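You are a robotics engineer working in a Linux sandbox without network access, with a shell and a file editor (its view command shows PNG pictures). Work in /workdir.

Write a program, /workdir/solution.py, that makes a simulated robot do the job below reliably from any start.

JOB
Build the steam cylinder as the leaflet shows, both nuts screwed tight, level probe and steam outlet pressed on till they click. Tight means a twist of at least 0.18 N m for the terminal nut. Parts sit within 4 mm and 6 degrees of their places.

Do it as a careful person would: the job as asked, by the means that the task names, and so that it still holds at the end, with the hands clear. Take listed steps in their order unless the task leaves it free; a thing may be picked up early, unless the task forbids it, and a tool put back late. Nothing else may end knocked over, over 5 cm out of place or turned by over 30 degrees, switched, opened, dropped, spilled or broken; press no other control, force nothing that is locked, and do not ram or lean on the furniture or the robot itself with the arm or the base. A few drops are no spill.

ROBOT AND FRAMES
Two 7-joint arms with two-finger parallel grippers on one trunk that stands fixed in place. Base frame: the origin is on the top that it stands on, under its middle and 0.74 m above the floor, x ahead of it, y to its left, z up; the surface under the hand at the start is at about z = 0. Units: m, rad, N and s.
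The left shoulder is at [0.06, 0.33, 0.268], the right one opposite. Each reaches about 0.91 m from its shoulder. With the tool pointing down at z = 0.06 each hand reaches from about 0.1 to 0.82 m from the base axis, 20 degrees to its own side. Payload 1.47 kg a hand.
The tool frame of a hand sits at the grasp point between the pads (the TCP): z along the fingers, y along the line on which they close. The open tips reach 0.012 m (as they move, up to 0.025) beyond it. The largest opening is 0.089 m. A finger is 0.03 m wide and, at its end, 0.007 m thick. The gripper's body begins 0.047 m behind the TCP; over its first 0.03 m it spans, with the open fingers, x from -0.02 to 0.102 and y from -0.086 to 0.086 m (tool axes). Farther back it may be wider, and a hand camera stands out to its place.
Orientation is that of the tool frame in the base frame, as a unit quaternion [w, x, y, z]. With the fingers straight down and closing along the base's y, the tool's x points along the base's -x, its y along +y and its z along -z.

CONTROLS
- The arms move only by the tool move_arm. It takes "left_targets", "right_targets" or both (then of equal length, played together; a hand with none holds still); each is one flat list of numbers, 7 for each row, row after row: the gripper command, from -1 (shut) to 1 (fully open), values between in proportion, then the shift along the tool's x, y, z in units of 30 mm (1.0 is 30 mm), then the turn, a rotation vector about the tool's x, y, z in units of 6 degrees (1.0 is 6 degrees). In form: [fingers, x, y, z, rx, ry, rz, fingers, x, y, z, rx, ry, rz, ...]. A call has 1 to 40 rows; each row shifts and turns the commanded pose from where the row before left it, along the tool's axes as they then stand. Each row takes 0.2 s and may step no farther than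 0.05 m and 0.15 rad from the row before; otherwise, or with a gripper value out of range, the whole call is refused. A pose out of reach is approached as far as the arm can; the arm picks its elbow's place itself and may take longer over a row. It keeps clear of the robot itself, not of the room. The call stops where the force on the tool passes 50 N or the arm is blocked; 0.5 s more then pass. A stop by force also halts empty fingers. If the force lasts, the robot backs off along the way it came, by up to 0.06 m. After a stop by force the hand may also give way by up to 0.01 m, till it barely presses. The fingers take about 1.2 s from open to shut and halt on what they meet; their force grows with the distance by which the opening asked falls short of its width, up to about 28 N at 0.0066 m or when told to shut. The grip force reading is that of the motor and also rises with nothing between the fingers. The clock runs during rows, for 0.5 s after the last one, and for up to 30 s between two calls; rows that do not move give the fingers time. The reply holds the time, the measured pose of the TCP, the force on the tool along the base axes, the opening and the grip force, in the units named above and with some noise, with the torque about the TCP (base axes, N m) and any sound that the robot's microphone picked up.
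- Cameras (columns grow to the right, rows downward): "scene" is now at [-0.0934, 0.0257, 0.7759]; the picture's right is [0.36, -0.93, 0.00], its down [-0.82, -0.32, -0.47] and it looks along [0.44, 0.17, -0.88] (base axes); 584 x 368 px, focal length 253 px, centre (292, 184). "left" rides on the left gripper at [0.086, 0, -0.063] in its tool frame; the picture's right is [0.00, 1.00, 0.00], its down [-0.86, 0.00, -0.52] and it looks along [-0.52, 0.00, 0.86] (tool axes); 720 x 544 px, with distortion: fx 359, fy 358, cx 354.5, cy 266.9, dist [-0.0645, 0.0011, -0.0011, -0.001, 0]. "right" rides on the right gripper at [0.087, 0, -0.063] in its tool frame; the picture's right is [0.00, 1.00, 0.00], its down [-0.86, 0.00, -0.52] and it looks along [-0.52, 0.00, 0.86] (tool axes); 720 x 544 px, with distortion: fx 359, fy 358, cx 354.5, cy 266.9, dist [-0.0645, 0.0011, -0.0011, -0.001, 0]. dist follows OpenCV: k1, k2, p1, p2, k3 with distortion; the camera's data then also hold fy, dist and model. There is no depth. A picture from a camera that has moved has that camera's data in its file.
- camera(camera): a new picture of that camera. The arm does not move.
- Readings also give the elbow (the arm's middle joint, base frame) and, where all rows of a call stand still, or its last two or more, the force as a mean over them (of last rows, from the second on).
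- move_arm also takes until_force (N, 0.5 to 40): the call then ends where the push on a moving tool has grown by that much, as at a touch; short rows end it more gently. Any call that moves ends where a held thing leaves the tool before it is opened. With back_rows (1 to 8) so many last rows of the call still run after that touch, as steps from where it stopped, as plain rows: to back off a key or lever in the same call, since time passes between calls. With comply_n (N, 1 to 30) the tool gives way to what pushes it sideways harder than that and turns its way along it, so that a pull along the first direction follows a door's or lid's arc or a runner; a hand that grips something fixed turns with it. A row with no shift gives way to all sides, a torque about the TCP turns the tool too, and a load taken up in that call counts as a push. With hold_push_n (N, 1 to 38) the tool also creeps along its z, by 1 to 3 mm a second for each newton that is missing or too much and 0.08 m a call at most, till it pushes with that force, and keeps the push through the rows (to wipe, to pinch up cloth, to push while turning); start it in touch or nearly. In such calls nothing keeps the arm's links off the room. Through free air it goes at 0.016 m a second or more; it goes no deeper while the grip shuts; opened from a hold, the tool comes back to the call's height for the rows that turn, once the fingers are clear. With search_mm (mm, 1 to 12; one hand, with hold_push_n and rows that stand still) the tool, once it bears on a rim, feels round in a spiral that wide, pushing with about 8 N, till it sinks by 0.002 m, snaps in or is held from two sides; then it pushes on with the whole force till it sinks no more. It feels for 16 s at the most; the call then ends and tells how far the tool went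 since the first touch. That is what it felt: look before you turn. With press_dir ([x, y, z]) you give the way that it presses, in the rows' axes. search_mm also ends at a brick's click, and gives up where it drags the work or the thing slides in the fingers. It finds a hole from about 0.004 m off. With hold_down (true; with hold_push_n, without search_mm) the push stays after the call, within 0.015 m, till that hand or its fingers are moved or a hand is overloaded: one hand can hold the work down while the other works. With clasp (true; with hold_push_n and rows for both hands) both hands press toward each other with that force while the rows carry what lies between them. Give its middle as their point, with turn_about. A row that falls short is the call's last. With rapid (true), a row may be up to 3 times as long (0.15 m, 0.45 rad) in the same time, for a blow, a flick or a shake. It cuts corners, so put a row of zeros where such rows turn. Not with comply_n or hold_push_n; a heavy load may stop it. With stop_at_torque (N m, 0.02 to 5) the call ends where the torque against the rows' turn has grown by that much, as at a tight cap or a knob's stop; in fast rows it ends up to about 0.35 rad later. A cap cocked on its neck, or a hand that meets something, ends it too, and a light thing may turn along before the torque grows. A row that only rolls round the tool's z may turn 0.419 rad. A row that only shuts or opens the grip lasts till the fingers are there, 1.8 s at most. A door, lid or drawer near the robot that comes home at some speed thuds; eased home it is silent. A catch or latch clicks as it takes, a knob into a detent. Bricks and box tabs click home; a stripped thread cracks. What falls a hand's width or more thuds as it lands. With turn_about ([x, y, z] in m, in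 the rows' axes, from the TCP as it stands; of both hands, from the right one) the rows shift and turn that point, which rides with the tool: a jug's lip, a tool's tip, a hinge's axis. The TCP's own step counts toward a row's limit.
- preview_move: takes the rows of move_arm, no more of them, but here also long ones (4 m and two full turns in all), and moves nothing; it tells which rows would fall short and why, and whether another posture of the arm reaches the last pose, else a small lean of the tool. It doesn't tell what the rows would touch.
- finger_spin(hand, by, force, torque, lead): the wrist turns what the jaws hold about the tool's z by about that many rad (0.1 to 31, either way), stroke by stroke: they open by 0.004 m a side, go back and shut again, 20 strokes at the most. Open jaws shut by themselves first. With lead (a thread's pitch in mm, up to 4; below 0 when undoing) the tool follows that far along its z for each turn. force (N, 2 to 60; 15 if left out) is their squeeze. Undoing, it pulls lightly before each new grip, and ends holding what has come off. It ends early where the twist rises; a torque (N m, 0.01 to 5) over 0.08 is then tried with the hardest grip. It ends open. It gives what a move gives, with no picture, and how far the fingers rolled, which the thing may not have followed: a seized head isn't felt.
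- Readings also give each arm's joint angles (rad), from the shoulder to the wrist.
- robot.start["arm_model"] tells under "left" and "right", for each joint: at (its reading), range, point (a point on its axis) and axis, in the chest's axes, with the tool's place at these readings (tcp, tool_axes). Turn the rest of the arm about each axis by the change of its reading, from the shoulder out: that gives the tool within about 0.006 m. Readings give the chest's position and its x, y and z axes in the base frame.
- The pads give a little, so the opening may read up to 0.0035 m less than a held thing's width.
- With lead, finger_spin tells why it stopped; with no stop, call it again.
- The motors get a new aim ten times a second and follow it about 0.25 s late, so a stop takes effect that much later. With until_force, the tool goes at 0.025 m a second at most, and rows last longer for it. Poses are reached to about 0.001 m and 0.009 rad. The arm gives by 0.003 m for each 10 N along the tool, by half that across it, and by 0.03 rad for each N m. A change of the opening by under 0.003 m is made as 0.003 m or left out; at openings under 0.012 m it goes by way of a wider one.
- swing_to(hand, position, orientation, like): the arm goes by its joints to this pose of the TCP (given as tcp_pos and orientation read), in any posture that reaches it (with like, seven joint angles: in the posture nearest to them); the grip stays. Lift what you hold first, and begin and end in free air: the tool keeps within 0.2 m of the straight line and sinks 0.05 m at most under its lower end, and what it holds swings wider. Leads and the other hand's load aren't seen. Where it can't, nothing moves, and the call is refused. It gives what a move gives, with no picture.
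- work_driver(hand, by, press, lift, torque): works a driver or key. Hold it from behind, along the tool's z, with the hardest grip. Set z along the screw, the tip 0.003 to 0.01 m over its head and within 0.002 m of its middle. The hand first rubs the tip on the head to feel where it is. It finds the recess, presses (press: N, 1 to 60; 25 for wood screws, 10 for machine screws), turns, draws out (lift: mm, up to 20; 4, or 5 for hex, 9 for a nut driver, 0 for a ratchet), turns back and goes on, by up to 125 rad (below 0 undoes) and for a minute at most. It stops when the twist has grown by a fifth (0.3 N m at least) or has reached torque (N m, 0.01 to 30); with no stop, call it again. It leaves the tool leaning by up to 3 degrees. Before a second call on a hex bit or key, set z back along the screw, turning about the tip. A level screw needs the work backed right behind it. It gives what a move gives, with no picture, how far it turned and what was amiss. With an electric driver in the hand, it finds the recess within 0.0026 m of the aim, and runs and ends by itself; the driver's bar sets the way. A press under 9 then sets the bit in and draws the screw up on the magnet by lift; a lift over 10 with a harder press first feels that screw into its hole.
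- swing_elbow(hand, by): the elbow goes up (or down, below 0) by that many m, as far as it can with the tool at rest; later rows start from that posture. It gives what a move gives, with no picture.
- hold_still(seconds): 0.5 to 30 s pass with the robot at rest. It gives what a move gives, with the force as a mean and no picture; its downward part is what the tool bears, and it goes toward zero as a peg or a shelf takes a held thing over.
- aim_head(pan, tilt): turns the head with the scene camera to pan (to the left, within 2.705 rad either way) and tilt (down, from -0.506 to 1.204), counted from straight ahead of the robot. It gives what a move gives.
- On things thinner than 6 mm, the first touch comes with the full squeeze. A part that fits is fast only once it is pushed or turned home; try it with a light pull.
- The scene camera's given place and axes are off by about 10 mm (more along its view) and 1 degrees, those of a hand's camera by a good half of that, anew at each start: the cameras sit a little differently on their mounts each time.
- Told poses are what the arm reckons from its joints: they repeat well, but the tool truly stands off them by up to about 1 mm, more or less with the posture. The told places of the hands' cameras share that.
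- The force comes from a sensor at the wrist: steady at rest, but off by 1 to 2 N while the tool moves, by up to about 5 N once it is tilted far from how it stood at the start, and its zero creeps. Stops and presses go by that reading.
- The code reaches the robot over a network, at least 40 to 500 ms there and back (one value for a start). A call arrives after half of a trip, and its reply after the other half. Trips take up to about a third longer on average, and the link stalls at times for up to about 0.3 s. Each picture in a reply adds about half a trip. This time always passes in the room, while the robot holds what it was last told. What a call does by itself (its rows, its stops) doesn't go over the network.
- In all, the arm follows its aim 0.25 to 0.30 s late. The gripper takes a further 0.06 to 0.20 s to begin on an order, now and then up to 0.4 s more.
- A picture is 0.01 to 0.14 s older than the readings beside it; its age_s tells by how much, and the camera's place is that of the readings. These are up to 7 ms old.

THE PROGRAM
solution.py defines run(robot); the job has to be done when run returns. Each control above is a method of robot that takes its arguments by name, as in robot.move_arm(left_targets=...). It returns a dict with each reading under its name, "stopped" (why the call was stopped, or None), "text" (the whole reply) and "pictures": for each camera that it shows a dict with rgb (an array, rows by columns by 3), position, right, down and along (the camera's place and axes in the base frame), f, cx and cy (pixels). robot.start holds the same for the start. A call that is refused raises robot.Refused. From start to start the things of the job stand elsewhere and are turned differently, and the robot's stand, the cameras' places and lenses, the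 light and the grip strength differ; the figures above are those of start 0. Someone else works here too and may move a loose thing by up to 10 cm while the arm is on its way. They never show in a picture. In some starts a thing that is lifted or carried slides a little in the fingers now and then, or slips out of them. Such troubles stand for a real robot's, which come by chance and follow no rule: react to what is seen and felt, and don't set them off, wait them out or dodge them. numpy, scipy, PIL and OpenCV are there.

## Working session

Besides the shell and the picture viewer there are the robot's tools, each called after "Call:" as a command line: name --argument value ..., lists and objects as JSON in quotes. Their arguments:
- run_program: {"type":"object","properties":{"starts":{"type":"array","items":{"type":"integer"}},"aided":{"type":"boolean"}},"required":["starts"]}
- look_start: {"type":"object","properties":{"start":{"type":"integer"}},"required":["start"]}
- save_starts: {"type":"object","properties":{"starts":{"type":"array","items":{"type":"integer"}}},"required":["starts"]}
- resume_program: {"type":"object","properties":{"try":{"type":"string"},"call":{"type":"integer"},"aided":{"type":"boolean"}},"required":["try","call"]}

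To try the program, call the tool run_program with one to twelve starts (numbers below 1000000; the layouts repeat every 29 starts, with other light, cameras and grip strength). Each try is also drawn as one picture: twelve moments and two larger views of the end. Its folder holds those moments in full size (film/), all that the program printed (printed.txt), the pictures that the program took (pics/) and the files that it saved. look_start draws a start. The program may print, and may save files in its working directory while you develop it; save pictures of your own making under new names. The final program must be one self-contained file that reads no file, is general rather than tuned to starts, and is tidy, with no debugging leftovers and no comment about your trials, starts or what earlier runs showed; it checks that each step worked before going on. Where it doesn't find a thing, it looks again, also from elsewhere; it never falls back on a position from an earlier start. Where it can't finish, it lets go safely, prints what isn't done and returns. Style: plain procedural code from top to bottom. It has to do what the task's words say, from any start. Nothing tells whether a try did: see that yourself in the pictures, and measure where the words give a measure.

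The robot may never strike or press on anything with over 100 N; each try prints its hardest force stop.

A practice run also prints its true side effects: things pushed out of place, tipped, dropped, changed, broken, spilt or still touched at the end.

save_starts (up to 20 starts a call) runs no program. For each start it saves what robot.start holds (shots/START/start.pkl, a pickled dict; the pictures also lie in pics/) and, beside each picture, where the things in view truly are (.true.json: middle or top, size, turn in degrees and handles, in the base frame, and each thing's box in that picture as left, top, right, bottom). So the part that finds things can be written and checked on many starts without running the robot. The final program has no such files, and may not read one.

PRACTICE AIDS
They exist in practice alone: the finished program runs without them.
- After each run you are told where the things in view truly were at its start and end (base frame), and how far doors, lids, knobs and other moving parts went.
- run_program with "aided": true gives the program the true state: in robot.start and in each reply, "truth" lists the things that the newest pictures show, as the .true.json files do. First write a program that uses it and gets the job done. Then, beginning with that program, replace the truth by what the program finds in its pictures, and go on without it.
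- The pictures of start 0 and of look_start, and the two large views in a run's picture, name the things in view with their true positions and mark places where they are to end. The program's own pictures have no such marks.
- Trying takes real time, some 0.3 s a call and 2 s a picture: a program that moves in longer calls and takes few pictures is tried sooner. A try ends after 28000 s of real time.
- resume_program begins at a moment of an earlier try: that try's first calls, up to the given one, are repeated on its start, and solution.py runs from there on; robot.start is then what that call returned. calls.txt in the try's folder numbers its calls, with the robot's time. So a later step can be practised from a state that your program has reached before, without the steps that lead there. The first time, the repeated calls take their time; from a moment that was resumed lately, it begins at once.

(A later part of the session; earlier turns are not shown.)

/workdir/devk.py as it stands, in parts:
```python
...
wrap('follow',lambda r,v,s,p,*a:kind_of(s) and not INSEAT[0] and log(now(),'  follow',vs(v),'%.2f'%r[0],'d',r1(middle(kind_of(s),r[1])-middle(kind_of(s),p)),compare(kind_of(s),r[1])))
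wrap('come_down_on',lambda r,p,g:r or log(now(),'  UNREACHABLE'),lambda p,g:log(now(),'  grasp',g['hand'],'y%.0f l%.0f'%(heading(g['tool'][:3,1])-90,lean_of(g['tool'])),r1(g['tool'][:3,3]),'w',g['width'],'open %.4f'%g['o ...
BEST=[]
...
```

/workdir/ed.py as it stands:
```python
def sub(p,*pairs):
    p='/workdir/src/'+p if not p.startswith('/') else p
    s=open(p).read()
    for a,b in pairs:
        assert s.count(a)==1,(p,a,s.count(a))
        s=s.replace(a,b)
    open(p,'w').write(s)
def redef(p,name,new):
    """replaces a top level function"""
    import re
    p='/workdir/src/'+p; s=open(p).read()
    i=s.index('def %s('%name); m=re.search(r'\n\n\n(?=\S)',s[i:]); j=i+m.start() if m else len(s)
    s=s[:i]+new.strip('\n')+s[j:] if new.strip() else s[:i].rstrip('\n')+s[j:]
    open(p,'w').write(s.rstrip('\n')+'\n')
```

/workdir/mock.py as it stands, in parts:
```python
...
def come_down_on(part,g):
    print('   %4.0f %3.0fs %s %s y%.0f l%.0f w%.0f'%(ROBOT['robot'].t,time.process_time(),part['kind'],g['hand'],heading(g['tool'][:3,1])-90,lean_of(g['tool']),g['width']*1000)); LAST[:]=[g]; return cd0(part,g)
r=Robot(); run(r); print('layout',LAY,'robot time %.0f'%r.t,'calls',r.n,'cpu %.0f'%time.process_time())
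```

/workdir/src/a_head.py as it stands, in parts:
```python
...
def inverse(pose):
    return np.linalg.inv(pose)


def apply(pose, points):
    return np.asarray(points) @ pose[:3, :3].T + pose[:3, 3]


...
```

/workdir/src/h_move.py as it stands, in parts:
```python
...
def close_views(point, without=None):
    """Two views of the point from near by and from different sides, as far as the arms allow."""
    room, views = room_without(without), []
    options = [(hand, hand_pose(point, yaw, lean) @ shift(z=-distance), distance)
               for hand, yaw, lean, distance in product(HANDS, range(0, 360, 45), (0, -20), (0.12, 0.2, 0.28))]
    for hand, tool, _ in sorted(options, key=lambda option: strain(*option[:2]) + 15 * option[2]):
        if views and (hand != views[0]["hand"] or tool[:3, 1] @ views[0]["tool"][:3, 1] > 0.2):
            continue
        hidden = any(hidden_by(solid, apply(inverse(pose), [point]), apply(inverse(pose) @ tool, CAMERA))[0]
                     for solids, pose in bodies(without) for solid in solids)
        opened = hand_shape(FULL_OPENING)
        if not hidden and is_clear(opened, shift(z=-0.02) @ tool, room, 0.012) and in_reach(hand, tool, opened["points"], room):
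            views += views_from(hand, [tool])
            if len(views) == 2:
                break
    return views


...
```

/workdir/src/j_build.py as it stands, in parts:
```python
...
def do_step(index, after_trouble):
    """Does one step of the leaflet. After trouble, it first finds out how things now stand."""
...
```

```bash
cd /workdir; sed -i "s/g\['width'\]\*1000)); LAST\[:\]=\[g\]/g.get('width',0)*1000)); LAST[:]=[g] if 'grip' in g else []/" mock.py; python3 mock.py 0 | tail -12; cat > allmock.sh <<'EOF'
seq 0 28 | xargs -P2 -I{} sh -c 'python3 mock.py {} > /tmp/mock{}.txt 2>&1'
for i in $(seq 0 28); do echo "$(tail -1 /tmp/mock$i.txt) picks $(grep -c ' w[1-9]' /tmp/mock$i.txt) $(grep -h -E 'Trying|Stopped|Not done|Error' /tmp/mock$i.txt | head -2 | tr '\n' ' ')"; done
EOF
time sh allmock.sh
```

```text
    425   6s washer left y-225 l0 w24
    476   7s washer right y-105 l0 w24
    528   7s nut right y-105 l0 w26
    565   8s nut left y-124 l0 w0
    744   8s nut left y-240 l0 w26
    780   8s nut left y-139 l0 w0
    959  11s probe left y-229 l0 w16
   1005  12s probe right y45 l-68 w16
   1076  20s outlet left y-146 l0 w23
   1124  20s outlet right y45 l-68 w23
The steam cylinder is built.
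layout 0 robot time 1186 calls 560 cpu 21
layout 0 robot time 1186 calls 560 cpu 21 picks 15 
layout 1 robot time 1292 calls 617 cpu 29 picks 17 
layout 2 robot time 1195 calls 562 cpu 22 picks 15 
layout 3 robot time 1237 calls 586 cpu 28 picks 16 
layout 4 robot time 1316 calls 634 cpu 35 picks 18 
layout 5 robot time 1200 calls 566 cpu 18 picks 15 
layout 6 robot time 1192 calls 562 cpu 19 picks 15 
layout 7 robot time 1284 calls 614 cpu 41 picks 17 
layout 8 robot time 1187 calls 559 cpu 19 picks 15 
layout 9 robot time 1182 calls 557 cpu 21 picks 15 
layout 10 robot time 1205 calls 567 cpu 39 picks 15 
layout 11 robot time 1314 calls 620 cpu 57 picks 17 
layout 12 robot time 1298 calls 613 cpu 29 picks 17 
layout 13 robot time 1187 calls 560 cpu 17 picks 15 
layout 14 robot time 1204 calls 567 cpu 16 picks 15 
layout 15 robot time 1200 calls 565 cpu 16 picks 15 
AssertionError picks 12 AssertionError 
layout 17 robot time 1197 calls 564 cpu 20 picks 15 
layout 18 robot time 1241 calls 588 cpu 22 picks 16 
layout 19 robot time 1242 calls 587 cpu 56 picks 16 
layout 20 robot time 1231 calls 585 cpu 23 picks 16 
layout 21 robot time 1196 calls 562 cpu 20 picks 15 
layout 22 robot time 1151 calls 532 cpu 14 picks 14 
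layout 23 robot time 1186 calls 560 cpu 19 picks 15 
layout 24 robot time 1186 calls 560 cpu 19 picks 15 
layout 25 robot time 1203 calls 560 cpu 18 picks 15 
layout 26 robot time 1187 calls 560 cpu 18 picks 15 
layout 27 robot time 1143 calls 534 cpu 13 picks 14 
layout 28 robot time 1185 calls 558 cpu 20 picks 15 
real	5m58.737s
user	11m37.446s
sys	0m4.832s
```

```bash
cd /workdir; tail -22 /tmp/mock16.txt | cut -c1-200; python3 tab.py | sed -n '1p;17,18p' | cut -c1-400
```

```text
    804  10s nut right y-150 l0 w26
    840  10s nut left y-145 l0 w0
Traceback (most recent call last):
  File "/workdir/mock.py", line 53, in <module>
    r=Robot(); run(r); print('layout',LAY,'robot time %.0f'%r.t,'calls',r.n,'cpu %.0f'%time.process_time())
               ~~~^^^
  File "/workdir/src/j_build.py", line 192, in run
    do_step(done, setbacks > 0)
    ~~~~~~~^^^^^^^^^^^^^^^^^^^^
  File "/workdir/src/j_build.py", line 171, in do_step
    bring_to_seat(step)
    ~~~~~~~~~~~~~^^^^^^
  File "/workdir/src/j_build.py", line 149, in bring_to_seat
    if part is None or not inspect(part):
                           ~~~~~~~^^^^^^
  File "/workdir/src/h_move.py", line 168, in inspect
    score, pose = identify(close_views(point, part), part["kind"], point, 0.014, part)
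                  ~~~~~~~~^^^^^^^^^^^^^^^^^^^^^^^^^^^^^^^^^^^^^^^^^^^^^^^^^^^^^^^^^^^^
  File "/workdir/mock.py", line 45, in identify
    def identify(v,kind,point,*a): assert v; return .5,near(kind,point)['pose']
                                          ^
AssertionError
 0 sh 0.355 0.180| S( 102 -338 z 66 y 125 t  0) N(-158  -99 z 19 y-178 t  0) N( -77 -208 z 19 y-131 t  0) P(-158 -262 z 20 y  41 t 90) O(-146 -323 z 27 y 124 t101) L( 287  205 z133 y -90 t  0)
16 sh 0.355 0.130| S( 110 -337 z 66 y 148 t  0) N( -62 -111 z 19 y-169 t  0) N( -59 -352 z 19 y 105 t  0) P(-174 -215 z 14 y-125 t104) O(-237 -183 z 15 y  81 t101)
17 sh 0.355 0.080| S( 156 -161 z 66 y 153 t  0) N( -59 -114 z 19 y  35 t  0) N(-130 -101 z 19 y-122 t  0) P(-185 -305 z  8 y 179 t 90) O(-130 -230 z 27 y 117 t101) L( 282  215 z133 y -90 t  0)
```

```bash
cd /workdir; python3 - <<'EOF'
from ed import *
sub('h_move.py',("apply(inverse(pose), [point])","apply(inverse(pose), [point + 0.006 * UP])"))
EOF
python3 mock.py 16 | tail -9
```

```text
    624   9s nut left y-132 l0 w0
    805  10s nut right y-150 l0 w26
    841  10s nut left y-145 l0 w0
   1021  12s probe left y-215 l0 w5
   1068  13s probe right y45 l-68 w16
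   1140  19s outlet right y-189 l0 w23
   1200  20s outlet right y45 l-68 w23
The steam cylinder is built.
layout 16 robot time 1262 calls 590 cpu 20
```

```bash
cd /workdir; df -h . | tail -1; du -sh runs; du -sh runs/021_start2 runs/021_start2/pics
```

```text
/dev/vda        252G  3.2G   78G   4% /
1.7G	runs
193M	runs/021_start2
```

Call:
run_program --starts '[59,62,65,68,69,74]' --aided true

```text
start 59: the program ran to its end; ended at 719 s after 530 calls; force stops 0; side effects: none; picture: runs/022_start59/film.png
truly, at the start (base frame, m): tall strainer middle [0.459, 0.012, 0.066], turned 2.0 degrees; electrode middle [0.43, -0.032, 0.092], turned -90.0 degrees; electrode middle [0.43, -0.097, 0.092], turned -90.0 degrees; spacer bar middle [0.225, 0.13, 0.027], turned -90.0 degrees; rim gasket middle [0.27, 0.32, 0.025], turned -90.0 degrees; cylinder lid middle [0.44, 0.32, 0.024], turned -90.0 degrees; sealing washer middle [0.32, -0.03, 0.024], turned -90.0 degrees; sealing washer middle [0.32, -0.09, 0.024], turned -90.0 degrees; terminal nut middle [0.286, -0.208, 0.019], turned -99.0 degrees; terminal nut middle [0.174, 0.098, 0.013], turned 75.0 degrees; level probe middle [0.291, -0.264, 0.02], turned 64.0 degrees; steam outlet middle [0.195, -0.13, 0.027], turned -143.0 degrees; cylinder shell middle [0.355, 0.13, 0.081], turned -90.0 degrees; cylinder kit board middle [0.355, 0.13, 0.024], turned -90.0 degrees; cylinder leaflet middle [0.637, 0.345, 0.133], turned -90.0 degrees; blue work t-shirt middle [0.358, -0.408, 0.048], its own corners (two of the hem, then the upper outer ends) [[0.349, -0.315, 0.009], [0.377, -0.419, 0.006], [0.228, -0.328, 0.016], [0.417, -0.339, 0.005]], the middle of its top edge [0.325,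 -0.517, 0.009], 12% lying open
truly, at the end (base frame, m): electrode middle [0.355, 0.181, 0.104], turned -90.0 degrees; electrode middle [0.355, 0.08, 0.104], turned -90.0 degrees; spacer bar middle [0.355, 0.131, 0.117], turned 90.0 degrees; rim gasket middle [0.355, 0.131, 0.14], turned -152.0 degrees; cylinder lid middle [0.355, 0.131, 0.154], turned -90.0 degrees; sealing washer middle [0.355, 0.081, 0.165], turned -61.0 degrees; sealing washer middle [0.355, 0.181, 0.165], turned -78.0 degrees; terminal nut middle [0.355, 0.182, 0.18], turned -67.0 degrees; terminal nut middle [0.174, 0.098, 0.013], turned 75.0 degrees; level probe middle [0.291, -0.264, 0.02], turned 64.0 degrees; steam outlet middle [0.195, -0.13, 0.027], turned -143.0 degrees; cylinder shell middle [0.355, 0.13, 0.081], turned -90.0 degrees; blue work t-shirt middle [0.358, -0.408, 0.048], its own corners (two of the hem, then the upper outer ends) [[0.349, -0.315, 0.009], [0.377, -0.419, 0.006], [0.228, -0.328, 0.016], [0.417, -0.339, 0.005]], the middle of its top edge [0.325, -0.517, 0.009], 12% lying open; cylinder kit board middle [0.355, 0.13, 0.024], turned -90.0 degrees; white laundry tote middle [0.335, -0.416, 0.038], turned -180.0 degrees; cylinder leaflet middle [0.637, 0.345, 0.133], turned -90.0 degrees
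CRASH

start 62: the program ran to its end; ended at 913 s after 601 calls; force stops 0; side effects: none; picture: runs/022_start62/film.png
truly, at the start (base frame, m): tall strainer middle [0.5, -0.022, 0.066], turned -155.0 degrees; electrode middle [0.43, 0.068, 0.092], turned -90.0 degrees; electrode middle [0.43, 0.003, 0.092], turned -90.0 degrees; spacer bar middle [0.225, 0.23, 0.027], turned -90.0 degrees; rim gasket middle [0.27, 0.42, 0.025], turned -90.0 degrees; cylinder lid middle [0.44, 0.42, 0.024], turned -90.0 degrees; sealing washer middle [0.32, 0.07, 0.024], turned -90.0 degrees; sealing washer middle [0.32, 0.01, 0.024], turned -90.0 degrees; terminal nut middle [0.212, 0.108, 0.019], turned -131.0 degrees; terminal nut middle [0.157, 0.004, 0.007], turned -44.0 degrees; level probe middle [0.295, -0.097, 0.02], turned 86.0 degrees; steam outlet middle [0.198, -0.057, 0.027], turned 62.0 degrees; cylinder shell middle [0.355, 0.23, 0.081], turned -90.0 degrees; cylinder kit board middle [0.355, 0.23, 0.024], turned -90.0 degrees; cylinder leaflet middle [0.644, 0.403, 0.133], turned -89.0 degrees; blue work t-shirt middle [0.358, -0.308, 0.048], its own corners (two of the hem, then the upper outer ends) [[0.349, -0.215, 0.009], [0.377, -0.318, 0.006], [0.228, -0.227, 0.016], [0.417, -0.239, 0.005]], the middle of its top edge [0.326, -0.417, 0.009], 12% lying open
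truly, at the end (base frame, m): tall strainer middle [0.355, 0.231, 0.078], turned -133.0 degrees; electrode middle [0.355, 0.28, 0.104], turned -90.0 degrees; electrode middle [0.355, 0.18, 0.104], turned -90.0 degrees; spacer bar middle [0.356, 0.23, 0.117], turned 90.0 degrees; cylinder lid middle [0.356, 0.23, 0.154], turned -90.0 degrees; sealing washer middle [0.355, 0.281, 0.165], turned -54.0 degrees; sealing washer middle [0.355, 0.181, 0.165], turned -61.0 degrees; terminal nut middle [0.212, 0.108, 0.019], turned -131.0 degrees; terminal nut middle [0.354, 0.281, 0.174], turned 7.0 degrees; level probe middle [0.295, -0.097, 0.02], turned 86.0 degrees; steam outlet middle [0.198, -0.057, 0.027], turned 62.0 degrees; cylinder shell middle [0.355, 0.23, 0.081], turned -90.0 degrees; cylinder kit board middle [0.355, 0.23, 0.024], turned -90.0 degrees; blue work t-shirt middle [0.358, -0.308, 0.048], its own corners (two of the hem, then the upper outer ends) [[0.349, -0.215, 0.009], [0.377, -0.318, 0.006], [0.228, -0.227, 0.016], [0.417, -0.239, 0.005]], the middle of its top edge [0.326, -0.417, 0.009], 12% lying open; white laundry tote middle [0.335, -0.316, 0.038], turned -180.0 degrees; cylinder leaflet middle [0.644, 0.403, 0.133], turned -89.0 degrees
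Trying again: the bar has slipped
Trying again: the lid is no longer where it was
CRASH

start 65: the program ran to its end; ended at 1062 s after 619 calls; force stops 0; side effects: none; picture: runs/022_start65/film.png
truly, at the start (base frame, m): tall strainer middle [0.581, 0.075, 0.015], turned -89.0 degrees; electrode middle [0.43, 0.018, 0.092], turned -90.0 degrees; electrode middle [0.43, -0.047, 0.092], turned -90.0 degrees; spacer bar middle [0.225, 0.18, 0.027], turned -90.0 degrees; rim gasket middle [0.27, 0.37, 0.025], turned -90.0 degrees; cylinder lid middle [0.44, 0.37, 0.024], turned -90.0 degrees; sealing washer middle [0.32, 0.02, 0.024], turned -90.0 degrees; sealing washer middle [0.32, -0.04, 0.024], turned -90.0 degrees; terminal nut middle [0.222, -0.161, 0.019], turned -97.0 degrees; terminal nut middle [0.283, -0.173, 0.019], turned -112.0 degrees; level probe middle [0.337, -0.078, 0.02], turned -61.0 degrees; steam outlet middle [0.225, 0.017, 0.027], turned -81.0 degrees; cylinder shell middle [0.355, 0.18, 0.081], turned -90.0 degrees; cylinder kit board middle [0.355, 0.18, 0.024], turned -90.0 degrees; blue work t-shirt middle [0.358, -0.358, 0.048], its own corners (two of the hem, then the upper outer ends) [[0.349, -0.265, 0.009], [0.377, -0.368, 0.006], [0.228, -0.277, 0.016], [0.417, -0.289, 0.005]], the middle of its top edge [0.326, -0.467, 0.009], 12% lying open; white laundry tote middle [0.335, -0.366, 0.038], turned -180.0 degrees
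truly, at the end (base frame, m): tall strainer middle [0.355, 0.18, 0.078], turned 119.0 degrees; electrode middle [0.355, 0.13, 0.104], turned -90.0 degrees; electrode middle [0.355, 0.23, 0.104], turned -90.0 degrees; spacer bar middle [0.355, 0.18, 0.117], turned 89.0 degrees; cylinder lid middle [0.355, 0.18, 0.154], turned -89.0 degrees; sealing washer middle [0.355, 0.13, 0.165], turned -69.0 degrees; sealing washer middle [0.356, 0.23, 0.165], turned -102.0 degrees; terminal nut middle [0.355, 0.229, 0.18], turned -49.0 degrees; terminal nut middle [0.283, -0.173, 0.019], turned -112.0 degrees; level probe middle [0.337, -0.078, 0.02], turned -61.0 degrees; steam outlet middle [0.225, 0.017, 0.027], turned -81.0 degrees; cylinder shell middle [0.355, 0.18, 0.081], turned -90.0 degrees; cylinder kit board middle [0.355, 0.18, 0.024], turned -90.0 degrees; blue work t-shirt middle [0.358, -0.358, 0.048], its own corners (two of the hem, then the upper outer ends) [[0.349, -0.265, 0.009], [0.377, -0.368, 0.006], [0.228, -0.277, 0.016], [0.417, -0.289, 0.005]], the middle of its top edge [0.326, -0.467, 0.009], 12% lying open; white laundry tote middle [0.335, -0.366, 0.038], turned -180.0 degrees; cylinder leaflet middle [0.641, 0.367, 0.133], turned -91.0 degrees
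Trying again: the left hand was stopped: stopped in row 9 (left hand): the held thing left the tool; the commanded pose is now the measured one
CRASH

start 68: the program ran to its end; ended at 1267 s after 734 calls; force stops 0; side effects: none; picture: runs/022_start68/film.png
truly, at the start (base frame, m): tall strainer middle [0.499, -0.017, 0.066], turned -151.0 degrees; electrode middle [0.43, -0.082, 0.092], turned -90.0 degrees; electrode middle [0.43, -0.147, 0.092], turned -90.0 degrees; spacer bar middle [0.225, 0.08, 0.027], turned -90.0 degrees; rim gasket middle [0.27, 0.27, 0.025], turned -90.0 degrees; cylinder lid middle [0.44, 0.27, 0.024], turned -90.0 degrees; sealing washer middle [0.32, -0.08, 0.024], turned -90.0 degrees; sealing washer middle [0.32, -0.14, 0.024], turned -90.0 degrees; terminal nut middle [0.279, -0.235, 0.019], turned -163.0 degrees; terminal nut middle [0.307, -0.037, 0.019], turned -61.0 degrees; level probe middle [0.216, -0.294, 0.02], turned -2.0 degrees; steam outlet middle [0.132, -0.134, 0.015], turned -177.0 degrees; cylinder shell middle [0.355, 0.08, 0.081], turned -90.0 degrees; cylinder leaflet middle [0.639, 0.303, 0.133], turned -89.0 degrees; cylinder kit board middle [0.355, 0.08, 0.024], turned -90.0 degrees
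truly, at the end (base frame, m): electrode middle [0.355, 0.131, 0.104], turned -90.0 degrees; electrode middle [0.355, 0.03, 0.104], turned -90.0 degrees; spacer bar middle [0.356, 0.08, 0.117], turned 90.0 degrees; rim gasket middle [0.356, 0.081, 0.14], turned -56.0 degrees; cylinder lid middle [0.355, 0.08, 0.154], turned -91.0 degrees; sealing washer middle [0.354, 0.031, 0.165], turned -66.0 degrees; sealing washer middle [0.356, 0.131, 0.165], turned -82.0 degrees; terminal nut middle [0.279, -0.235, 0.019], turned -163.0 degrees; terminal nut middle [0.355, 0.131, 0.18], turned -131.0 degrees; level probe middle [0.216, -0.294, 0.02], turned -2.0 degrees; steam outlet middle [0.132, -0.134, 0.015], turned -177.0 degrees; cylinder shell middle [0.355, 0.08, 0.081], turned -90.0 degrees; blue work t-shirt middle [0.358, -0.458, 0.048], its own corners (two of the hem, then the upper outer ends) [[0.349, -0.365, 0.009], [0.377, -0.469, 0.006], [0.228, -0.378, 0.016], [0.417, -0.389, 0.005]], the middle of its top edge [0.325, -0.567, 0.009], 12% lying open; cylinder kit board middle [0.355, 0.08, 0.024], turned -90.0 degrees; white laundry tote middle [0.335, -0.466, 0.038], turned -180.0 degrees; cylinder leaflet middle [0.639, 0.303, 0.133], turned -89.0 degrees
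Trying again: the electrode does not go into its place
Trying again: the left hand was stopped: stopped in row 4 (left hand): the held thing left the tool; the commanded pose is now the measured one
Trying again: the lid is no longer where it was
CRASH

start 69: the program ran to its end; ended at 1816 s after 1245 calls; force stops 0; side effects: none; picture: runs/022_start69/film.png
truly, at the start (base frame, m): tall strainer middle [0.52, -0.15, 0.066], turned -167.0 degrees; electrode middle [0.43, -0.082, 0.092], turned -90.0 degrees; electrode middle [0.43, -0.147, 0.092], turned -90.0 degrees; spacer bar middle [0.225, 0.08, 0.027], turned -90.0 degrees; rim gasket middle [0.27, 0.27, 0.025], turned -90.0 degrees; cylinder lid middle [0.44, 0.27, 0.024], turned -90.0 degrees; sealing washer middle [0.32, -0.08, 0.024], turned -90.0 degrees; sealing washer middle [0.32, -0.14, 0.024], turned -90.0 degrees; terminal nut middle [0.177, -0.273, 0.012], turned -62.0 degrees; terminal nut middle [0.207, -0.063, 0.019], turned -117.0 degrees; level probe middle [0.254, -0.308, 0.02], turned 15.0 degrees; steam outlet middle [0.245, -0.247, 0.027], turned 143.0 degrees; cylinder shell middle [0.355, 0.08, 0.081], turned -90.0 degrees; cylinder kit board middle [0.355, 0.08, 0.024], turned -90.0 degrees; cylinder leaflet middle [0.637, 0.295, 0.133], turned -90.0 degrees; blue work t-shirt middle [0.358, -0.458, 0.048], its own corners (two of the hem, then the upper outer ends) [[0.349, -0.365, 0.009], [0.377, -0.469, 0.006], [0.228, -0.378, 0.016], [0.417, -0.389, 0.005]], the middle of its top edge [0.325, -0.567, 0.009], 12% lying open
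truly, at the end (base frame, m): electrode middle [0.355, 0.129, 0.104], turned -90.0 degrees; electrode middle [0.355, 0.03, 0.104], turned -90.0 degrees; spacer bar middle [0.356, 0.079, 0.117], turned 90.0 degrees; rim gasket middle [0.356, 0.081, 0.14], turned -57.0 degrees; cylinder lid middle [0.355, 0.08, 0.154], turned -90.0 degrees; sealing washer middle [0.355, 0.128, 0.165], turned -69.0 degrees; sealing washer middle [0.356, 0.031, 0.165], turned -63.0 degrees; terminal nut middle [0.355, 0.129, 0.18], turned -9.0 degrees; terminal nut middle [0.381, 0.086, 0.155], turned 91.0 degrees; level probe middle [0.254, -0.308, 0.02], turned 15.0 degrees; steam outlet middle [0.245, -0.247, 0.027], turned 143.0 degrees; cylinder shell middle [0.355, 0.08, 0.081], turned -90.0 degrees; blue work t-shirt middle [0.358, -0.458, 0.048], its own corners (two of the hem, then the upper outer ends) [[0.349, -0.365, 0.009], [0.377, -0.469, 0.006], [0.228, -0.378, 0.016], [0.417, -0.389, 0.005]], the middle of its top edge [0.325, -0.567, 0.009], 12% lying open; cylinder kit board middle [0.355, 0.08, 0.024], turned -90.0 degrees; white laundry tote middle [0.335, -0.466, 0.038], turned -180.0 degrees; cylinder leaflet middle [0.637, 0.295, 0.133], turned -90.0 degrees
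Trying again: the bar has slipped
Trying again: the left hand was stopped: stopped in row 5 (left hand): the held thing left the tool; the commanded pose is now the measured one
Trying again: the lid is no longer where it was
Trying again: the left hand was stopped: stopped (left hand): the held thing left the tool; the commanded pose is now the measured one
Trying again: the nut does not sit in its place
Trying again: no way was found to grip the nut
Trying again: no way was found to grip the nut
CRASH

start 74: the program ran to its end; ended at 665 s after 502 calls; force stops 0; side effects: none; picture: runs/022_start74/film.png
truly, at the start (base frame, m): tall strainer middle [0.465, -0.207, 0.066], turned 148.0 degrees; electrode middle [0.43, -0.032, 0.092], turned -90.0 degrees; electrode middle [0.43, -0.097, 0.092], turned -90.0 degrees; spacer bar middle [0.225, 0.13, 0.027], turned -90.0 degrees; rim gasket middle [0.27, 0.32, 0.025], turned -90.0 degrees; cylinder lid middle [0.44, 0.32, 0.024], turned -90.0 degrees; sealing washer middle [0.32, -0.03, 0.024], turned -90.0 degrees; sealing washer middle [0.32, -0.09, 0.024], turned -90.0 degrees; terminal nut middle [0.293, 0.019, 0.019], turned -169.0 degrees; terminal nut middle [0.296, -0.222, 0.019], turned 105.0 degrees; level probe middle [0.181, -0.085, 0.014], turned -125.0 degrees; steam outlet middle [0.118, -0.053, 0.015], turned 81.0 degrees; cylinder shell middle [0.355, 0.13, 0.081], turned -90.0 degrees; cylinder kit board middle [0.355, 0.13, 0.024], turned -90.0 degrees; blue work t-shirt middle [0.358, -0.408, 0.048], its own corners (two of the hem, then the upper outer ends) [[0.349, -0.315, 0.009], [0.377, -0.418, 0.006], [0.228, -0.327, 0.016], [0.417, -0.339, 0.005]],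 the middle of its top edge [0.326, -0.517, 0.009], 12% lying open; cylinder leaflet middle [0.646, 0.357, 0.133], turned -89.0 degrees
truly, at the end (base frame, m): electrode middle [0.355, 0.08, 0.104], turned -90.0 degrees; electrode middle [0.355, 0.179, 0.104], turned -90.0 degrees; spacer bar middle [0.356, 0.129, 0.117], turned 90.0 degrees; cylinder lid middle [0.356, 0.13, 0.154], turned -90.0 degrees; sealing washer middle [0.355, 0.18, 0.165], turned -69.0 degrees; sealing washer middle [0.355, 0.079, 0.165], turned -73.0 degrees; terminal nut middle [0.293, 0.019, 0.019], turned -169.0 degrees; terminal nut middle [0.355, 0.179, 0.18], turned 140.0 degrees; level probe middle [0.181, -0.085, 0.014], turned -126.0 degrees; steam outlet middle [0.118, -0.053, 0.015], turned 81.0 degrees; cylinder shell middle [0.355, 0.13, 0.081], turned -90.0 degrees; blue work t-shirt middle [0.358, -0.408, 0.048], its own corners (two of the hem, then the upper outer ends) [[0.349, -0.315, 0.009], [0.377, -0.418, 0.006], [0.228, -0.327, 0.016], [0.417, -0.339, 0.005]], the middle of its top edge [0.326, -0.517, 0.009], 12% lying open; cylinder kit board middle [0.355, 0.13, 0.024], turned -90.0 degrees; white laundry tote middle [0.335, -0.416, 0.038], turned -180.0 degrees; cylinder leaflet middle [0.646, 0.357, 0.133], turned -89.0 degrees
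CRASH
```

```bash
cd /workdir; for s in 59 62 65 68 69 74; do echo == $s; tail -4 runs/022_start$s/log.txt | cut -c1-200; done; grep -h "left the tool\|PRINT" runs/022_*/log.txt | cut -c1-220
```

```text
== 59
    wrap('come_down_on',lambda r,p,g:r or log(now(),'  UNREACHABLE'),lambda p,g:log(now(),'  grasp',g['hand'],'y%.0f l%.0f'%(heading(g['tool'][:3,1])-90,lean_of(g['tool'])),r1(g['tool'][:3,3]),'w',g['
                                                                                                                                                                                                     ~^^
KeyError: 'width'

== 62
    wrap('come_down_on',lambda r,p,g:r or log(now(),'  UNREACHABLE'),lambda p,g:log(now(),'  grasp',g['hand'],'y%.0f l%.0f'%(heading(g['tool'][:3,1])-90,lean_of(g['tool'])),r1(g['tool'][:3,3]),'w',g['
                                                                                                                                                                                                     ~^^
KeyError: 'width'

== 65
    wrap('come_down_on',lambda r,p,g:r or log(now(),'  UNREACHABLE'),lambda p,g:log(now(),'  grasp',g['hand'],'y%.0f l%.0f'%(heading(g['tool'][:3,1])-90,lean_of(g['tool'])),r1(g['tool'][:3,3]),'w',g['
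                                                                                                                                                                                                     ~^^
KeyError: 'width'

== 68
    wrap('come_down_on',lambda r,p,g:r or log(now(),'  UNREACHABLE'),lambda p,g:log(now(),'  grasp',g['hand'],'y%.0f l%.0f'%(heading(g['tool'][:3,1])-90,lean_of(g['tool'])),r1(g['tool'][:3,3]),'w',g['
                                                                                                                                                                                                     ~^^
KeyError: 'width'

== 69
    wrap('come_down_on',lambda r,p,g:r or log(now(),'  UNREACHABLE'),lambda p,g:log(now(),'  grasp',g['hand'],'y%.0f l%.0f'%(heading(g['tool'][:3,1])-90,lean_of(g['tool'])),r1(g['tool'][:3,3]),'w',g['
                                                                                                                                                                                                     ~^^
KeyError: 'width'

== 74
    wrap('come_down_on',lambda r,p,g:r or log(now(),'  UNREACHABLE'),lambda p,g:log(now(),'  grasp',g['hand'],'y%.0f l%.0f'%(heading(g['tool'][:3,1])-90,lean_of(g['tool'])),r1(g['tool'][:3,3]),'w',g['
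                                                                                                                                                                                                     ~^^
KeyError: 'width'

     388.0   31 #192 move_ r {'until_force': 15} p [445.5, -127.5, 64.9] y-90 l-0 q [26, 9, 2, 136, 0, 35, -62] F [-0.4, 0.2, 0.3] w 0.0 stopped in row 6 (right hand): the held thing left the tool; the commanded pose is 
 388.0   31 #192 PRINT Trying again: the bar has slipped
 598.7   49 #300 PRINT Trying again: the lid is no longer where it was
     192.9   32 #78 move_ l  p [490.6, -134.0, 72.6] y45 l-0 q [46, 41, 2, 84, -1, 55, -87] F [-0.5, 0.0, 0.0] w 0.0 heard: thud | stopped in row 9 (left hand): the held thing left the tool; the commanded pose is now the
 192.9   32 #78 PRINT Trying again: the left hand was stopped: stopped in row 9 (left hand): the held thing left the tool; the commanded pose is now the measured one
 374.2   24 #163 PRINT Trying again: the electrode does not go into its place
     744.6   51 #333 move_ l  p [438.2, 269.5, 169.1] y-195 l-0 q [8, -12, 1, 140, 0, 52, -6] F [0.0, 0.0, -0.1] w 0.0 stopped in row 4 (left hand): the held thing left the tool; the commanded pose is now the measured on
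 744.6   51 #333 PRINT Trying again: the left hand was stopped: stopped in row 4 (left hand): the held thing left the tool; the commanded pose is now the measured one
 838.3   65 #372 PRINT Trying again: the lid is no longer where it was
     306.5   31 #169 move_ r {'until_force': 15} p [226.3, 21.4, 104.2] y-90 l-30 q [85, -12, -17, 160, 65, 8, -85] F [-0.3, -0.5, -0.1] w 0.0 stopped in row 12 (right hand): the held thing left the tool; the commanded p
 306.5   31 #169 PRINT Trying again: the bar has slipped
     510.3   54 #269 move_ l  p [328.8, 229.7, 203.5] y-124 l-0 q [21, -36, 0, 153, 0, 63, 76] F [0.4, -0.1, -0.2] w 0.0 stopped in row 5 (left hand): the held thing left the tool; the commanded pose is now the measured 
 510.3   54 #269 PRINT Trying again: the left hand was stopped: stopped in row 5 (left hand): the held thing left the tool; the commanded pose is now the measured one
 640.8   70 #341 PRINT Trying again: the lid is no longer where it was
     728.3   81 #382 swing l  p [414.7, 197.6, 292.9] y-181 l0 q [19, -19, 1, 125, 0, 74, 19] F [-2.4, -7.8, -0.2] w 0.0 heard: thud | stopped (left hand): the held thing left the tool; the commanded pose is now the meas
 728.3   81 #382 PRINT Trying again: the left hand was stopped: stopped (left hand): the held thing left the tool; the commanded pose is now the measured one
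1007.1  100 #537 PRINT Trying again: the nut does not sit in its place
1219.1  172 #615 PRINT Trying again: no way was found to grip the nut
1427.2  245 #686 PRINT Trying again: no way was found to grip the nut
```

```bash
cd /workdir; sed -i "s/'w',g\['width'\],'open %.4f'%g\['opening'\],'pad',r1(g\['pad'\]\[:3,3\])/'w',g.get('width'),'open %.4f'%g['opening'],'pad',r1(g['pad'][:3,3]) if 'pad' in g else ''/" devk.py; for s in 62 65 68 69; do echo == $s; grep -h -B5 "left the tool" runs/022_start$s/calls.log | cut -c1-175 | sed 's/q \[[^]]*\]//'; done
```

```text
== 62
 377.8   31 #187 move_ r  p [445.1, -126.7, 284.7] y-90 l-0  F [-0.2, -0.2, 0.2] w 0.0405 
 380.6   31 #188 move_ r  p [445.2, -127.0, 83.5] y-90 l-0  F [-0.4, 0.0, 0.0] w 0.0405 
 380.6   31 #189 camera right
 384.5   31 #190 move_ r {'until_force': 4} p [445.1, -127.8, 37.8] y-90 l-0  F [-0.2, -0.1, 0.1] w 0.0405 
 386.0   31 #191 move_ r  p [445.3, -127.8, 38.0] y-90 l-0  F [-0.1, 0.0, 0.4] w 0.026 
 388.0   31 #192 move_ r {'until_force': 15} p [445.5, -127.5, 64.9] y-90 l-0  F [-0.4, 0.2, 0.3] w 0.0 stopped in row 6 (right hand): the held th
== 65
 179.5   32 #73 move_ l {'until_force': 4} p [634.1, 72.8, 29.1] y1 l0  F [-0.1, 0.2, -0.1] w 0.0265 
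 181.2   32 #74 move_ l  p [634.1, 72.7, 29.5] y1 l0  F [-0.2, 0.3, 0.0] w 0.0129 
 184.6   32 #75 move_ l {'until_force': 15} p [634.9, 73.3, 74.4] y1 l0  F [-0.3, 0.3, -0.9] w 0.0129 
 187.3   32 #76 move_ l  p [635.0, 72.4, 288.5] y1 l0  F [-0.5, 0.4, -0.5] w 0.0129 
 189.8   32 #77 swing l  p [490.2, -134.2, 289.9] y45 l0  F [-0.1, 0.6, -0.6] w 0.0129 
 192.9   32 #78 move_ l  p [490.6, -134.0, 72.6] y45 l-0  F [-0.5, 0.0, 0.0] w 0.0 heard: thud | stopped in row 9 (left hand): the held thing lef
== 68
 734.5   51 #328 move_ l  p [440.1, 269.4, 89.1] y-195 l0  F [0.4, -0.1, 0.0] w 0.0376 
 734.5   51 #329 camera left
 738.8   51 #330 move_ l {'until_force': 4} p [438.9, 269.2, 43.8] y-195 l0  F [0.2, -0.4, 0.2] w 0.0376 
 740.5   51 #331 move_ l  p [439.0, 269.2, 44.1] y-195 l0  F [0.3, -0.5, 0.2] w 0.0252 
 743.1   51 #332 move_ l {'until_force': 15} p [438.7, 269.3, 74.2] y-195 l0  F [0.2, -0.3, -1.2] w 0.0252 
 744.6   51 #333 move_ l  p [438.2, 269.5, 169.1] y-195 l-0  F [0.0, 0.0, -0.1] w 0.0 stopped in row 4 (left hand): the held thing left the tool; 
== 69
 295.4   31 #164 move_ r  p [226.7, 22.1, 151.2] y-90 l-30  F [-0.4, -0.5, 0.0] w 0.0395 
 298.5   31 #165 move_ r {'until_force': 8} p [226.5, 22.0, 92.2] y-90 l-30  F [-0.2, -0.3, 0.1] w 0.0395 
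 298.5   31 #166 camera right
 301.9   31 #167 move_ r {'until_force': 4} p [226.6, 20.9, 47.5] y-90 l-30  F [-0.3, -0.3, -0.1] w 0.0395 
 303.4   31 #168 move_ r  p [226.6, 20.9, 47.6] y-90 l-30  F [-0.2, -0.2, 0.1] w 0.026 
 306.5   31 #169 move_ r {'until_force': 15} p [226.3, 21.4, 104.2] y-90 l-30  F [-0.3, -0.5, -0.1] w 0.0 stopped in row 12 (right hand): the 
--
 501.2   54 #264 move_ l  p [329.2, 230.2, 92.6] y-124 l-0  F [0.4, -0.3, 0.0] w 0.022 
 501.2   54 #265 camera left
 504.6   54 #266 move_ l {'until_force': 4} p [329.0, 229.8, 47.4] y-124 l-0  F [0.2, 0.0, 0.1] w 0.022 
 506.1   54 #267 move_ l  p [328.9, 229.9, 47.4] y-124 l-0  F [0.2, 0.1, 0.1] w 0.0084 
 508.8   54 #268 move_ l {'until_force': 15} p [329.0, 230.5, 92.4] y-124 l-0  F [0.4, 0.1, 0.0] w 0.0084 
 510.3   54 #269 move_ l  p [328.8, 229.7, 203.5] y-124 l-0  F [0.4, -0.1, -0.2] w 0.0 stopped in row 5 (left hand): the held thing left the tool
--
 717.6   81 #377 camera left
 721.1   81 #378 move_ l {'until_force': 4} p [429.1, 349.7, 44.3] y-180 l0  F [0.6, 0.5, 0.1] w 0.0376 
 722.6   81 #379 move_ l  p [429.0, 349.7, 44.4] y-180 l0  F [0.3, 0.4, 0.5] w 0.026 
 724.6   81 #380 move_ l {'until_force': 15} p [429.4, 349.9, 74.2] y-180 l-0  F [0.5, 0.2, -1.2] w 0.026 
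 726.9   81 #381 move_ l  p [428.7, 350.1, 292.5] y-180 l0  F [0.5, 0.3, -1.3] w 0.026 
 728.3   81 #382 swing l  p [414.7, 197.6, 292.9] y-181 l0  F [-2.4, -7.8, -0.2] w 0.0 heard: thud | stopped (left hand): the held thing left the
```

```bash
cd /workdir; sed -n '/STEP 3/,$p' runs/022_start69/log.txt | grep -v "review\|sink True" | cut -c1-210 | head -90
```

```text
 266.4   25 #151 STEP 3 bar
 282.5   26 #160   identify v33,34 0.65 bar [226.6, 79.5, 27.8] t0.0 h-0 ERR [1.6, -0.5, 0.8] true t0 y-90
 282.5   31 #160   grasp right y-90 l-30 [226.5, 22.6, 47.2] w 0.026 open 0.0400 pad [0.0, 0.0, 19.8]
 298.5   31 #166   follow v35 0.54 d [0.6, -1.2, 0.0] bar [227.1, 78.3, 27.0] t0.0 h-0 ERR [2.1, -1.7, 0.0] true t0 y-90
 303.4   31 #168   lay down at [446.7, -279.5, 12.0] t0
     306.5   31 #169 move_ r {'until_force': 15} p [226.3, 21.4, 104.2] y-90 l-30 q [85, -12, -17, 160, 65, 8, -85] F [-0.3, -0.5, -0.1] w 0.0 stopped in row 12 (right hand): the held thing left the tool; the c
 306.5   31 #169 PRINT Trying again: the bar has slipped
 306.5   31 #169 STEP 3 bar
 319.0   32 #177   seated v36,37 0.03 None
 356.6   39 #194   identify v42,43 0.66 bar [227.1, 76.2, 27.7] t0.0 h2 ERR [1.1, -0.8, 0.7] true t0 y-88
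 356.6   45 #194 stock 9 of 9 l[441, 271] t0 g[270, 271] t0 b[227, 76] t0 o[243, -252] t101 p[260, -324] t90 w[322, -140] t0 w[322, -80] t0 n[208, -63] t0 n[178, -273] t111
 375.9   46 #202   identify v44,45 0.65 bar [227.1, 76.3, 27.4] t0.0 h2 ERR [1.1, -0.7, 0.4] true t0 y-88
 375.9   51 #202   grasp right y-88 l-30 [229.5, 19.4, 47.2] w 0.026 open 0.0400 pad [0.0, 0.0, 19.8]
 391.2   51 #208   follow v46 0.62 d [0.4, -1.4, 0.0] bar [227.5, 74.8, 27.0] t0.0 h2 ERR [1.5, -2.2, 0.0] true t0 y-88
 396.2   51 #210   lay down at [446.7, -279.5, 12.0] t0
 409.4   51 #215   grip v47 [43.0] d [0.8, -1.5, -1.3] [0.0, -0.0, 0.1] w 0.026 bar [447.2, -279.2, 53.3] t0.3 h-0 ERR [1.2, -0.2, 1.3] true t0 y90 PRIOR  [-0.3, -0.2, -0.2] 
 434.3   52 #228   identify v48,49 0.66 bar [446.4, -279.9, 17.9] t0.0 h-0 ERR [1.4, -0.9, 0.9] true t0 y90
 434.3   52 #228   grasp right y-90 l0 [446.4, -279.9, 38.4] w 0.026 open 0.0400 pad [0.0, 0.0, 21.3]
 438.2   52 #231   follow v50 0.46 d [0.0, -0.4, 0.0] bar [446.4, -280.3, 17.0] t0.0 h-0 ERR [1.4, -1.3, 0.0] true t0 y90
 454.2   52 #239   grip v51 [39.0] d [-0.0, 1.5, -1.2] [0.0, -0.0, 0.0] w 0.026 bar [357.5, 80.0, 212.6] t0.2 h-180 ERR [2.5, -1.0, 0.6] true t0 y90 PRIOR  [1.0, -1.0, -0.7] 
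 479.0   53 #253   seated v52,53 0.68 dz 1.0 bar [356.4, 81.7, 118.0] t1.8 h0 ERR [0.4, 0.7, 1.0] true t0 y90
 479.0   53 #253 STEP 4 gasket
 490.5   53 #260   identify v54,55 0.76 gasket [270.1, 270.7, 24.4] t0.1 h0 ERR [0.1, 0.7, -0.6] true t0 y-90
 490.5   54 #260   grasp left y-124 l0 [328.9, 230.3, 48.3] w 0.008400000000000001 open 0.0224 pad [0.0, 0.0, 23.7]
 501.2   54 #265   follow v56 0.76 d [-0.3, -0.0, -0.0] gasket [269.8, 270.6, 24.6] t0.1 h0 ERR [-0.2, 0.6, -0.4] true t0 y-90
     510.3   54 #269 move_ l  p [328.8, 229.7, 203.5] y-124 l-0 q [21, -36, 0, 153, 0, 63, 76] F [0.4, -0.1, -0.2] w 0.0 stopped in row 5 (left hand): the held thing left the tool; the commanded pose is now the
 510.3   54 #269 PRINT Trying again: the left hand was stopped: stopped in row 5 (left hand): the held thing left the tool; the commanded pose is now the measured one
 510.3   54 #269 STEP 4 gasket
 521.3   55 #277   seated v57,58 0.11 None
 560.4   59 #295   identify v63,64 0.32 gasket [280.9, 253.8, 24.6] t0.1 h-0 ERR [-0.1, 0.8, 1.6] true t7 y-87
 560.4   66 #295 stock 8 of 8 l[440, 271] t0 g[281, 254] t0 o[243, -252] t101 p[260, -324] t90 w[322, -140] t0 w[322, -80] t0 n[179, -273] t110 n[208, -63] t0
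 580.0   66 #303   identify v65,66 0.33 gasket [281.0, 253.8, 24.7] t0.1 h-0 ERR [0.0, 0.8, 1.7] true t7 y-87
 580.0   66 #303   grasp left y-246 l0 [346.5, 282.3, 48.3] w 0.008400000000000001 open 0.0224 pad [0.0, 0.0, 23.7]
 588.0   67 #308   follow v67 0.24 d [0.4, -0.2, -0.0] gasket [281.4, 253.5, 24.6] t0.1 h-0 ERR [0.4, 0.5, 1.6] true t7 y-87
 601.9   67 #316   grip v68 [18.0] d [-0.0, 0.0, -0.0] [0.0, 0.0, 0.0] w 0.008 gasket [355.7, 81.0, 174.6] t0.1 h143 ERR [-0.3, -0.0, 0.6] true t6 y-58 PRIOR  [-0.3, -0.0, 0.6] 
 618.9   68 #329   seated v69,70 0.72 dz -0.2 gasket [355.9, 81.8, 139.3] t0.2 h0 ERR [-0.1, 0.8, -0.7] true t0 y-57
 618.9   68 #329 STEP 5 lid
 631.1   69 #336   identify v71,72 0.60 lid [440.3, 270.6, 25.1] t0.1 h0 ERR [0.3, 0.6, 1.1] true t0 y-90
 631.1   69 #336   grasp left y-195 l0 [440.3, 270.6, 44.9] w 0.024 open 0.0380 pad [0.0, 0.0, 16.9]
 640.8   70 #341   follow v73 0.10 d [-5.0, 2.1, -0.0] lid [435.4, 272.7, 24.1] t0.1 h0 ERR [3.4, -49.3, 0.1] true t0 y-90
 640.8   70 #341 PRINT Trying again: the lid is no longer where it was
 640.8   70 #341 STEP 5 lid
 651.2   70 #347   seated v74,75 0.05 None
 687.8   75 #364   identify v80,81 0.58 lid [428.8, 349.4, 24.9] t0.1 h0 ERR [0.8, 0.4, 0.9] true t0 y-90
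 687.8   80 #364 stock 7 of 7 l[429, 349] t0 o[243, -252] t101 p[260, -324] t90 w[322, -80] t0 w[322, -140] t0 n[179, -273] t110 n[209, -63] t0
 707.7   81 #372   identify v82,83 0.60 lid [428.8, 349.6, 24.8] t0.1 h0 ERR [0.8, 0.6, 0.8] true t0 y-90
 707.7   81 #372   grasp left y-180 l0 [428.8, 349.6, 45.0] w 0.024 open 0.0380 pad [0.0, 0.0, 16.9]
 717.6   81 #377   follow v84 0.36 d [-0.4, -0.2, 0.0] lid [428.4, 349.4, 24.1] t0.1 h0 ERR [0.4, 0.4, 0.1] true t0 y-90
     728.3   81 #382 swing l  p [414.7, 197.6, 292.9] y-181 l0 q [19, -19, 1, 125, 0, 74, 19] F [-2.4, -7.8, -0.2] w 0.0 heard: thud | stopped (left hand): the held thing left the tool; the commanded pose is no
 728.3   81 #382 PRINT Trying again: the left hand was stopped: stopped (left hand): the held thing left the tool; the commanded pose is now the measured one
 728.3   81 #382 STEP 5 lid
 736.7   81 #389   seated v85,86 0.05 None
 772.9   86 #406   identify v91,92 0.60 lid [432.1, 257.7, 24.8] t0.1 h-1 ERR [0.1, 0.7, 0.8] true t0 y-91
 772.9   92 #406 stock 7 of 7 l[432, 258] t0 o[243, -252] t101 p[260, -324] t90 w[322, -80] t0 w[322, -140] t0 n[209, -63] t0 n[179, -273] t110
 794.2   94 #414   identify v93,94 0.61 lid [432.1, 257.7, 24.9] t0.1 h-0 ERR [0.1, 0.7, 0.9] true t0 y-91
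 794.2   94 #414   grasp left y-195 l0 [432.1, 257.7, 45.0] w 0.024 open 0.0380 pad [0.0, 0.0, 16.9]
 803.9   94 #419   follow v95 0.36 d [-0.4, 0.5, 0.0] lid [431.7, 258.2, 24.1] t0.1 h-0 ERR [-0.3, 1.2, 0.1] true t0 y-91
 817.8   94 #427   grip v96 [25.0] d [-0.0, -0.7, 5.1] [0.3, 0.0, -2.2] w 0.0249 lid [355.0, 81.4, 213.2] t0.3 h3 ERR [0.0, 0.4, 0.2] true t1 y-87 PRIOR  [-0.1, -0.2, 5.3] 
 836.0   95 #439   seated v97,98 0.55 dz 0.1 lid [355.9, 80.5, 154.1] t0.2 h0 ERR [-0.1, 0.5, 0.1] true t0 y-90
 836.0   95 #439 STEP 6 washer
 851.6   95 #447   identify v99,100 0.57 washer [321.5, -80.5, 24.4] t0.0 h0 ERR [1.5, -0.5, 0.4] true t0 y-90
 851.6   95 #447   grasp right y-141 l0 [321.5, -80.5, 43.8] w 0.024 open 0.0380 pad [0.0, 0.0, 20.4]
 862.4   95 #453   follow v101 0.59 d [-0.2, -0.2, -0.0] washer [321.3, -80.7, 23.5] t0.0 h0 ERR [1.3, -0.7, -0.5] true t0 y-90
 877.8   96 #461   grip v102 [33.0] d [-0.0, 1.3, -0.5] [0.0, 0.0, 0.1] w 0.0236 washer [355.4, 129.7, 209.0] t0.0 h-129 ERR [2.4, -0.3, 0.0] true t0 y-78 PRIOR  [1.4, 0.5, -0.5] 
 896.0   96 #471   seated v103,104 0.60 dz 0.2 washer [356.1, 131.2, 164.7] t0.3 h1 ERR [0.1, 1.2, -0.3] true t0 y-78
 896.0   96 #471 STEP 7 washer
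 912.5   97 #480   identify v105,106 0.55 washer [321.4, -140.4, 24.2] t0.0 h0 ERR [1.4, -0.4, 0.2] true t0 y-90
 912.5   97 #480   grasp right y-150 l0 [321.4, -140.4, 43.8] w 0.024 open 0.0380 pad [0.0, 0.0, 20.4]
 921.3   97 #485   follow v107 0.60 d [-0.5, -0.4, -0.0] washer [320.9, -140.8, 23.5] t0.0 h0 ERR [0.9, -0.8, -0.5] true t0 y-90
 934.9   97 #493   grip v108 [27.0] d [-0.0, 1.6, -0.8] [0.0, 0.0, 0.1] w 0.0224 washer [357.8, 29.6, 209.0] t0.2 h-130 ERR [1.8, -1.4, -0.0] true t0 y-62 PRIOR  [0.7, -0.4, -0.8] 
 956.4   98 #506   seated v109,110 0.62 dz -0.4 washer [356.5, 32.0, 164.1] t1.6 h1 ERR [0.5, 1.0, -0.9] true t0 y-63
 956.4   98 #506 STEP 8 nut
 968.1   99 #513   identify v111,112 0.58 nut [207.5, -62.0, 19.1] t0.0 h0 ERR [0.5, 1.0, 0.1] true t0 y-117
 968.1   99 #513   grasp left y-244 l0 [207.5, -62.0, 40.8] w 0.0256 open 0.0396 pad [0.0, 0.0, 19.8]
 977.0   99 #518   follow v113 0.55 d [0.1, 0.4, -0.0] nut [207.6, -61.6, 19.0] t0.0 h0 ERR [0.6, 1.4, 0.0] true t0 y-117
 991.5   99 #526   grip v114 [55.0] d [-0.0, -1.0, 1.9] [-0.0, -0.0, 0.0] w 0.0253 nut [355.7, 132.0, 211.4] t0.1 h143 ERR [-0.3, 2.0, -0.6] true t0 y-83 PRIOR  [-0.9, 1.2, 1.3] 
1007.1  100 #537   seated v115,116 0.06 None
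1007.1  100 #537 PRINT Trying again: the nut does not sit in its place
1007.1  100 #537 STEP 8 nut
1013.0  100 #541   seated v117,118 0.06 None
1032.8  106 #551   leads nut ['0.54 [178.9, -273.3, 13.6]', '0.19 [260.4, -326.2, 17.0]']
1067.2  107 #562   identify v123,124 0.55 nut [178.3, -273.3, 16.4] t62.2 h-177 ERR [1.3, -0.3, 4.4] true t60 y-62
1087.7  110 #573   leads nut ['0.20 [179.0, -272.5, 10.3]', '0.20 [256.9, -327.5, 17.0]', '0.09 [211.4, 282.9, 26.9]']
1107.7  111 #582   identify v129,130 0.13 nut [220.5, 293.3, 34.8] t90.0 h90 ERR [-160.5, 207.3, -120.2] true t180 y91
1140.9  114 #599   identify v135,136 0.00 nut [428.5, -75.6, 24.7] t90.0 h-80 ERR [47.5, -161.6, -130.3] true t180 y91
1140.9  114 #599 stock 3 of 4 o[243, -252] t101 p[260, -324] t90 n[177, -273] t62
1172.7  116 #611   identify v137,138 0.56 nut [178.3, -273.3, 16.2] t62.2 h-177 ERR [1.3, -0.3, 4.2] true t60 y-62
1172.7  169 #611   grasp left y-177 l0 [176.6, -273.4, 38.3] w 0.0256 open 0.0396 pad [0.0, 0.0, 23.2]
1209.5  169 #613   UNREACHABLE
1209.5  169 #613   grasp left y-177 l0 [176.6, -273.4, 39.1] w 0.0256 open 0.0396 pad [0.0, 0.0, 24.0]
```

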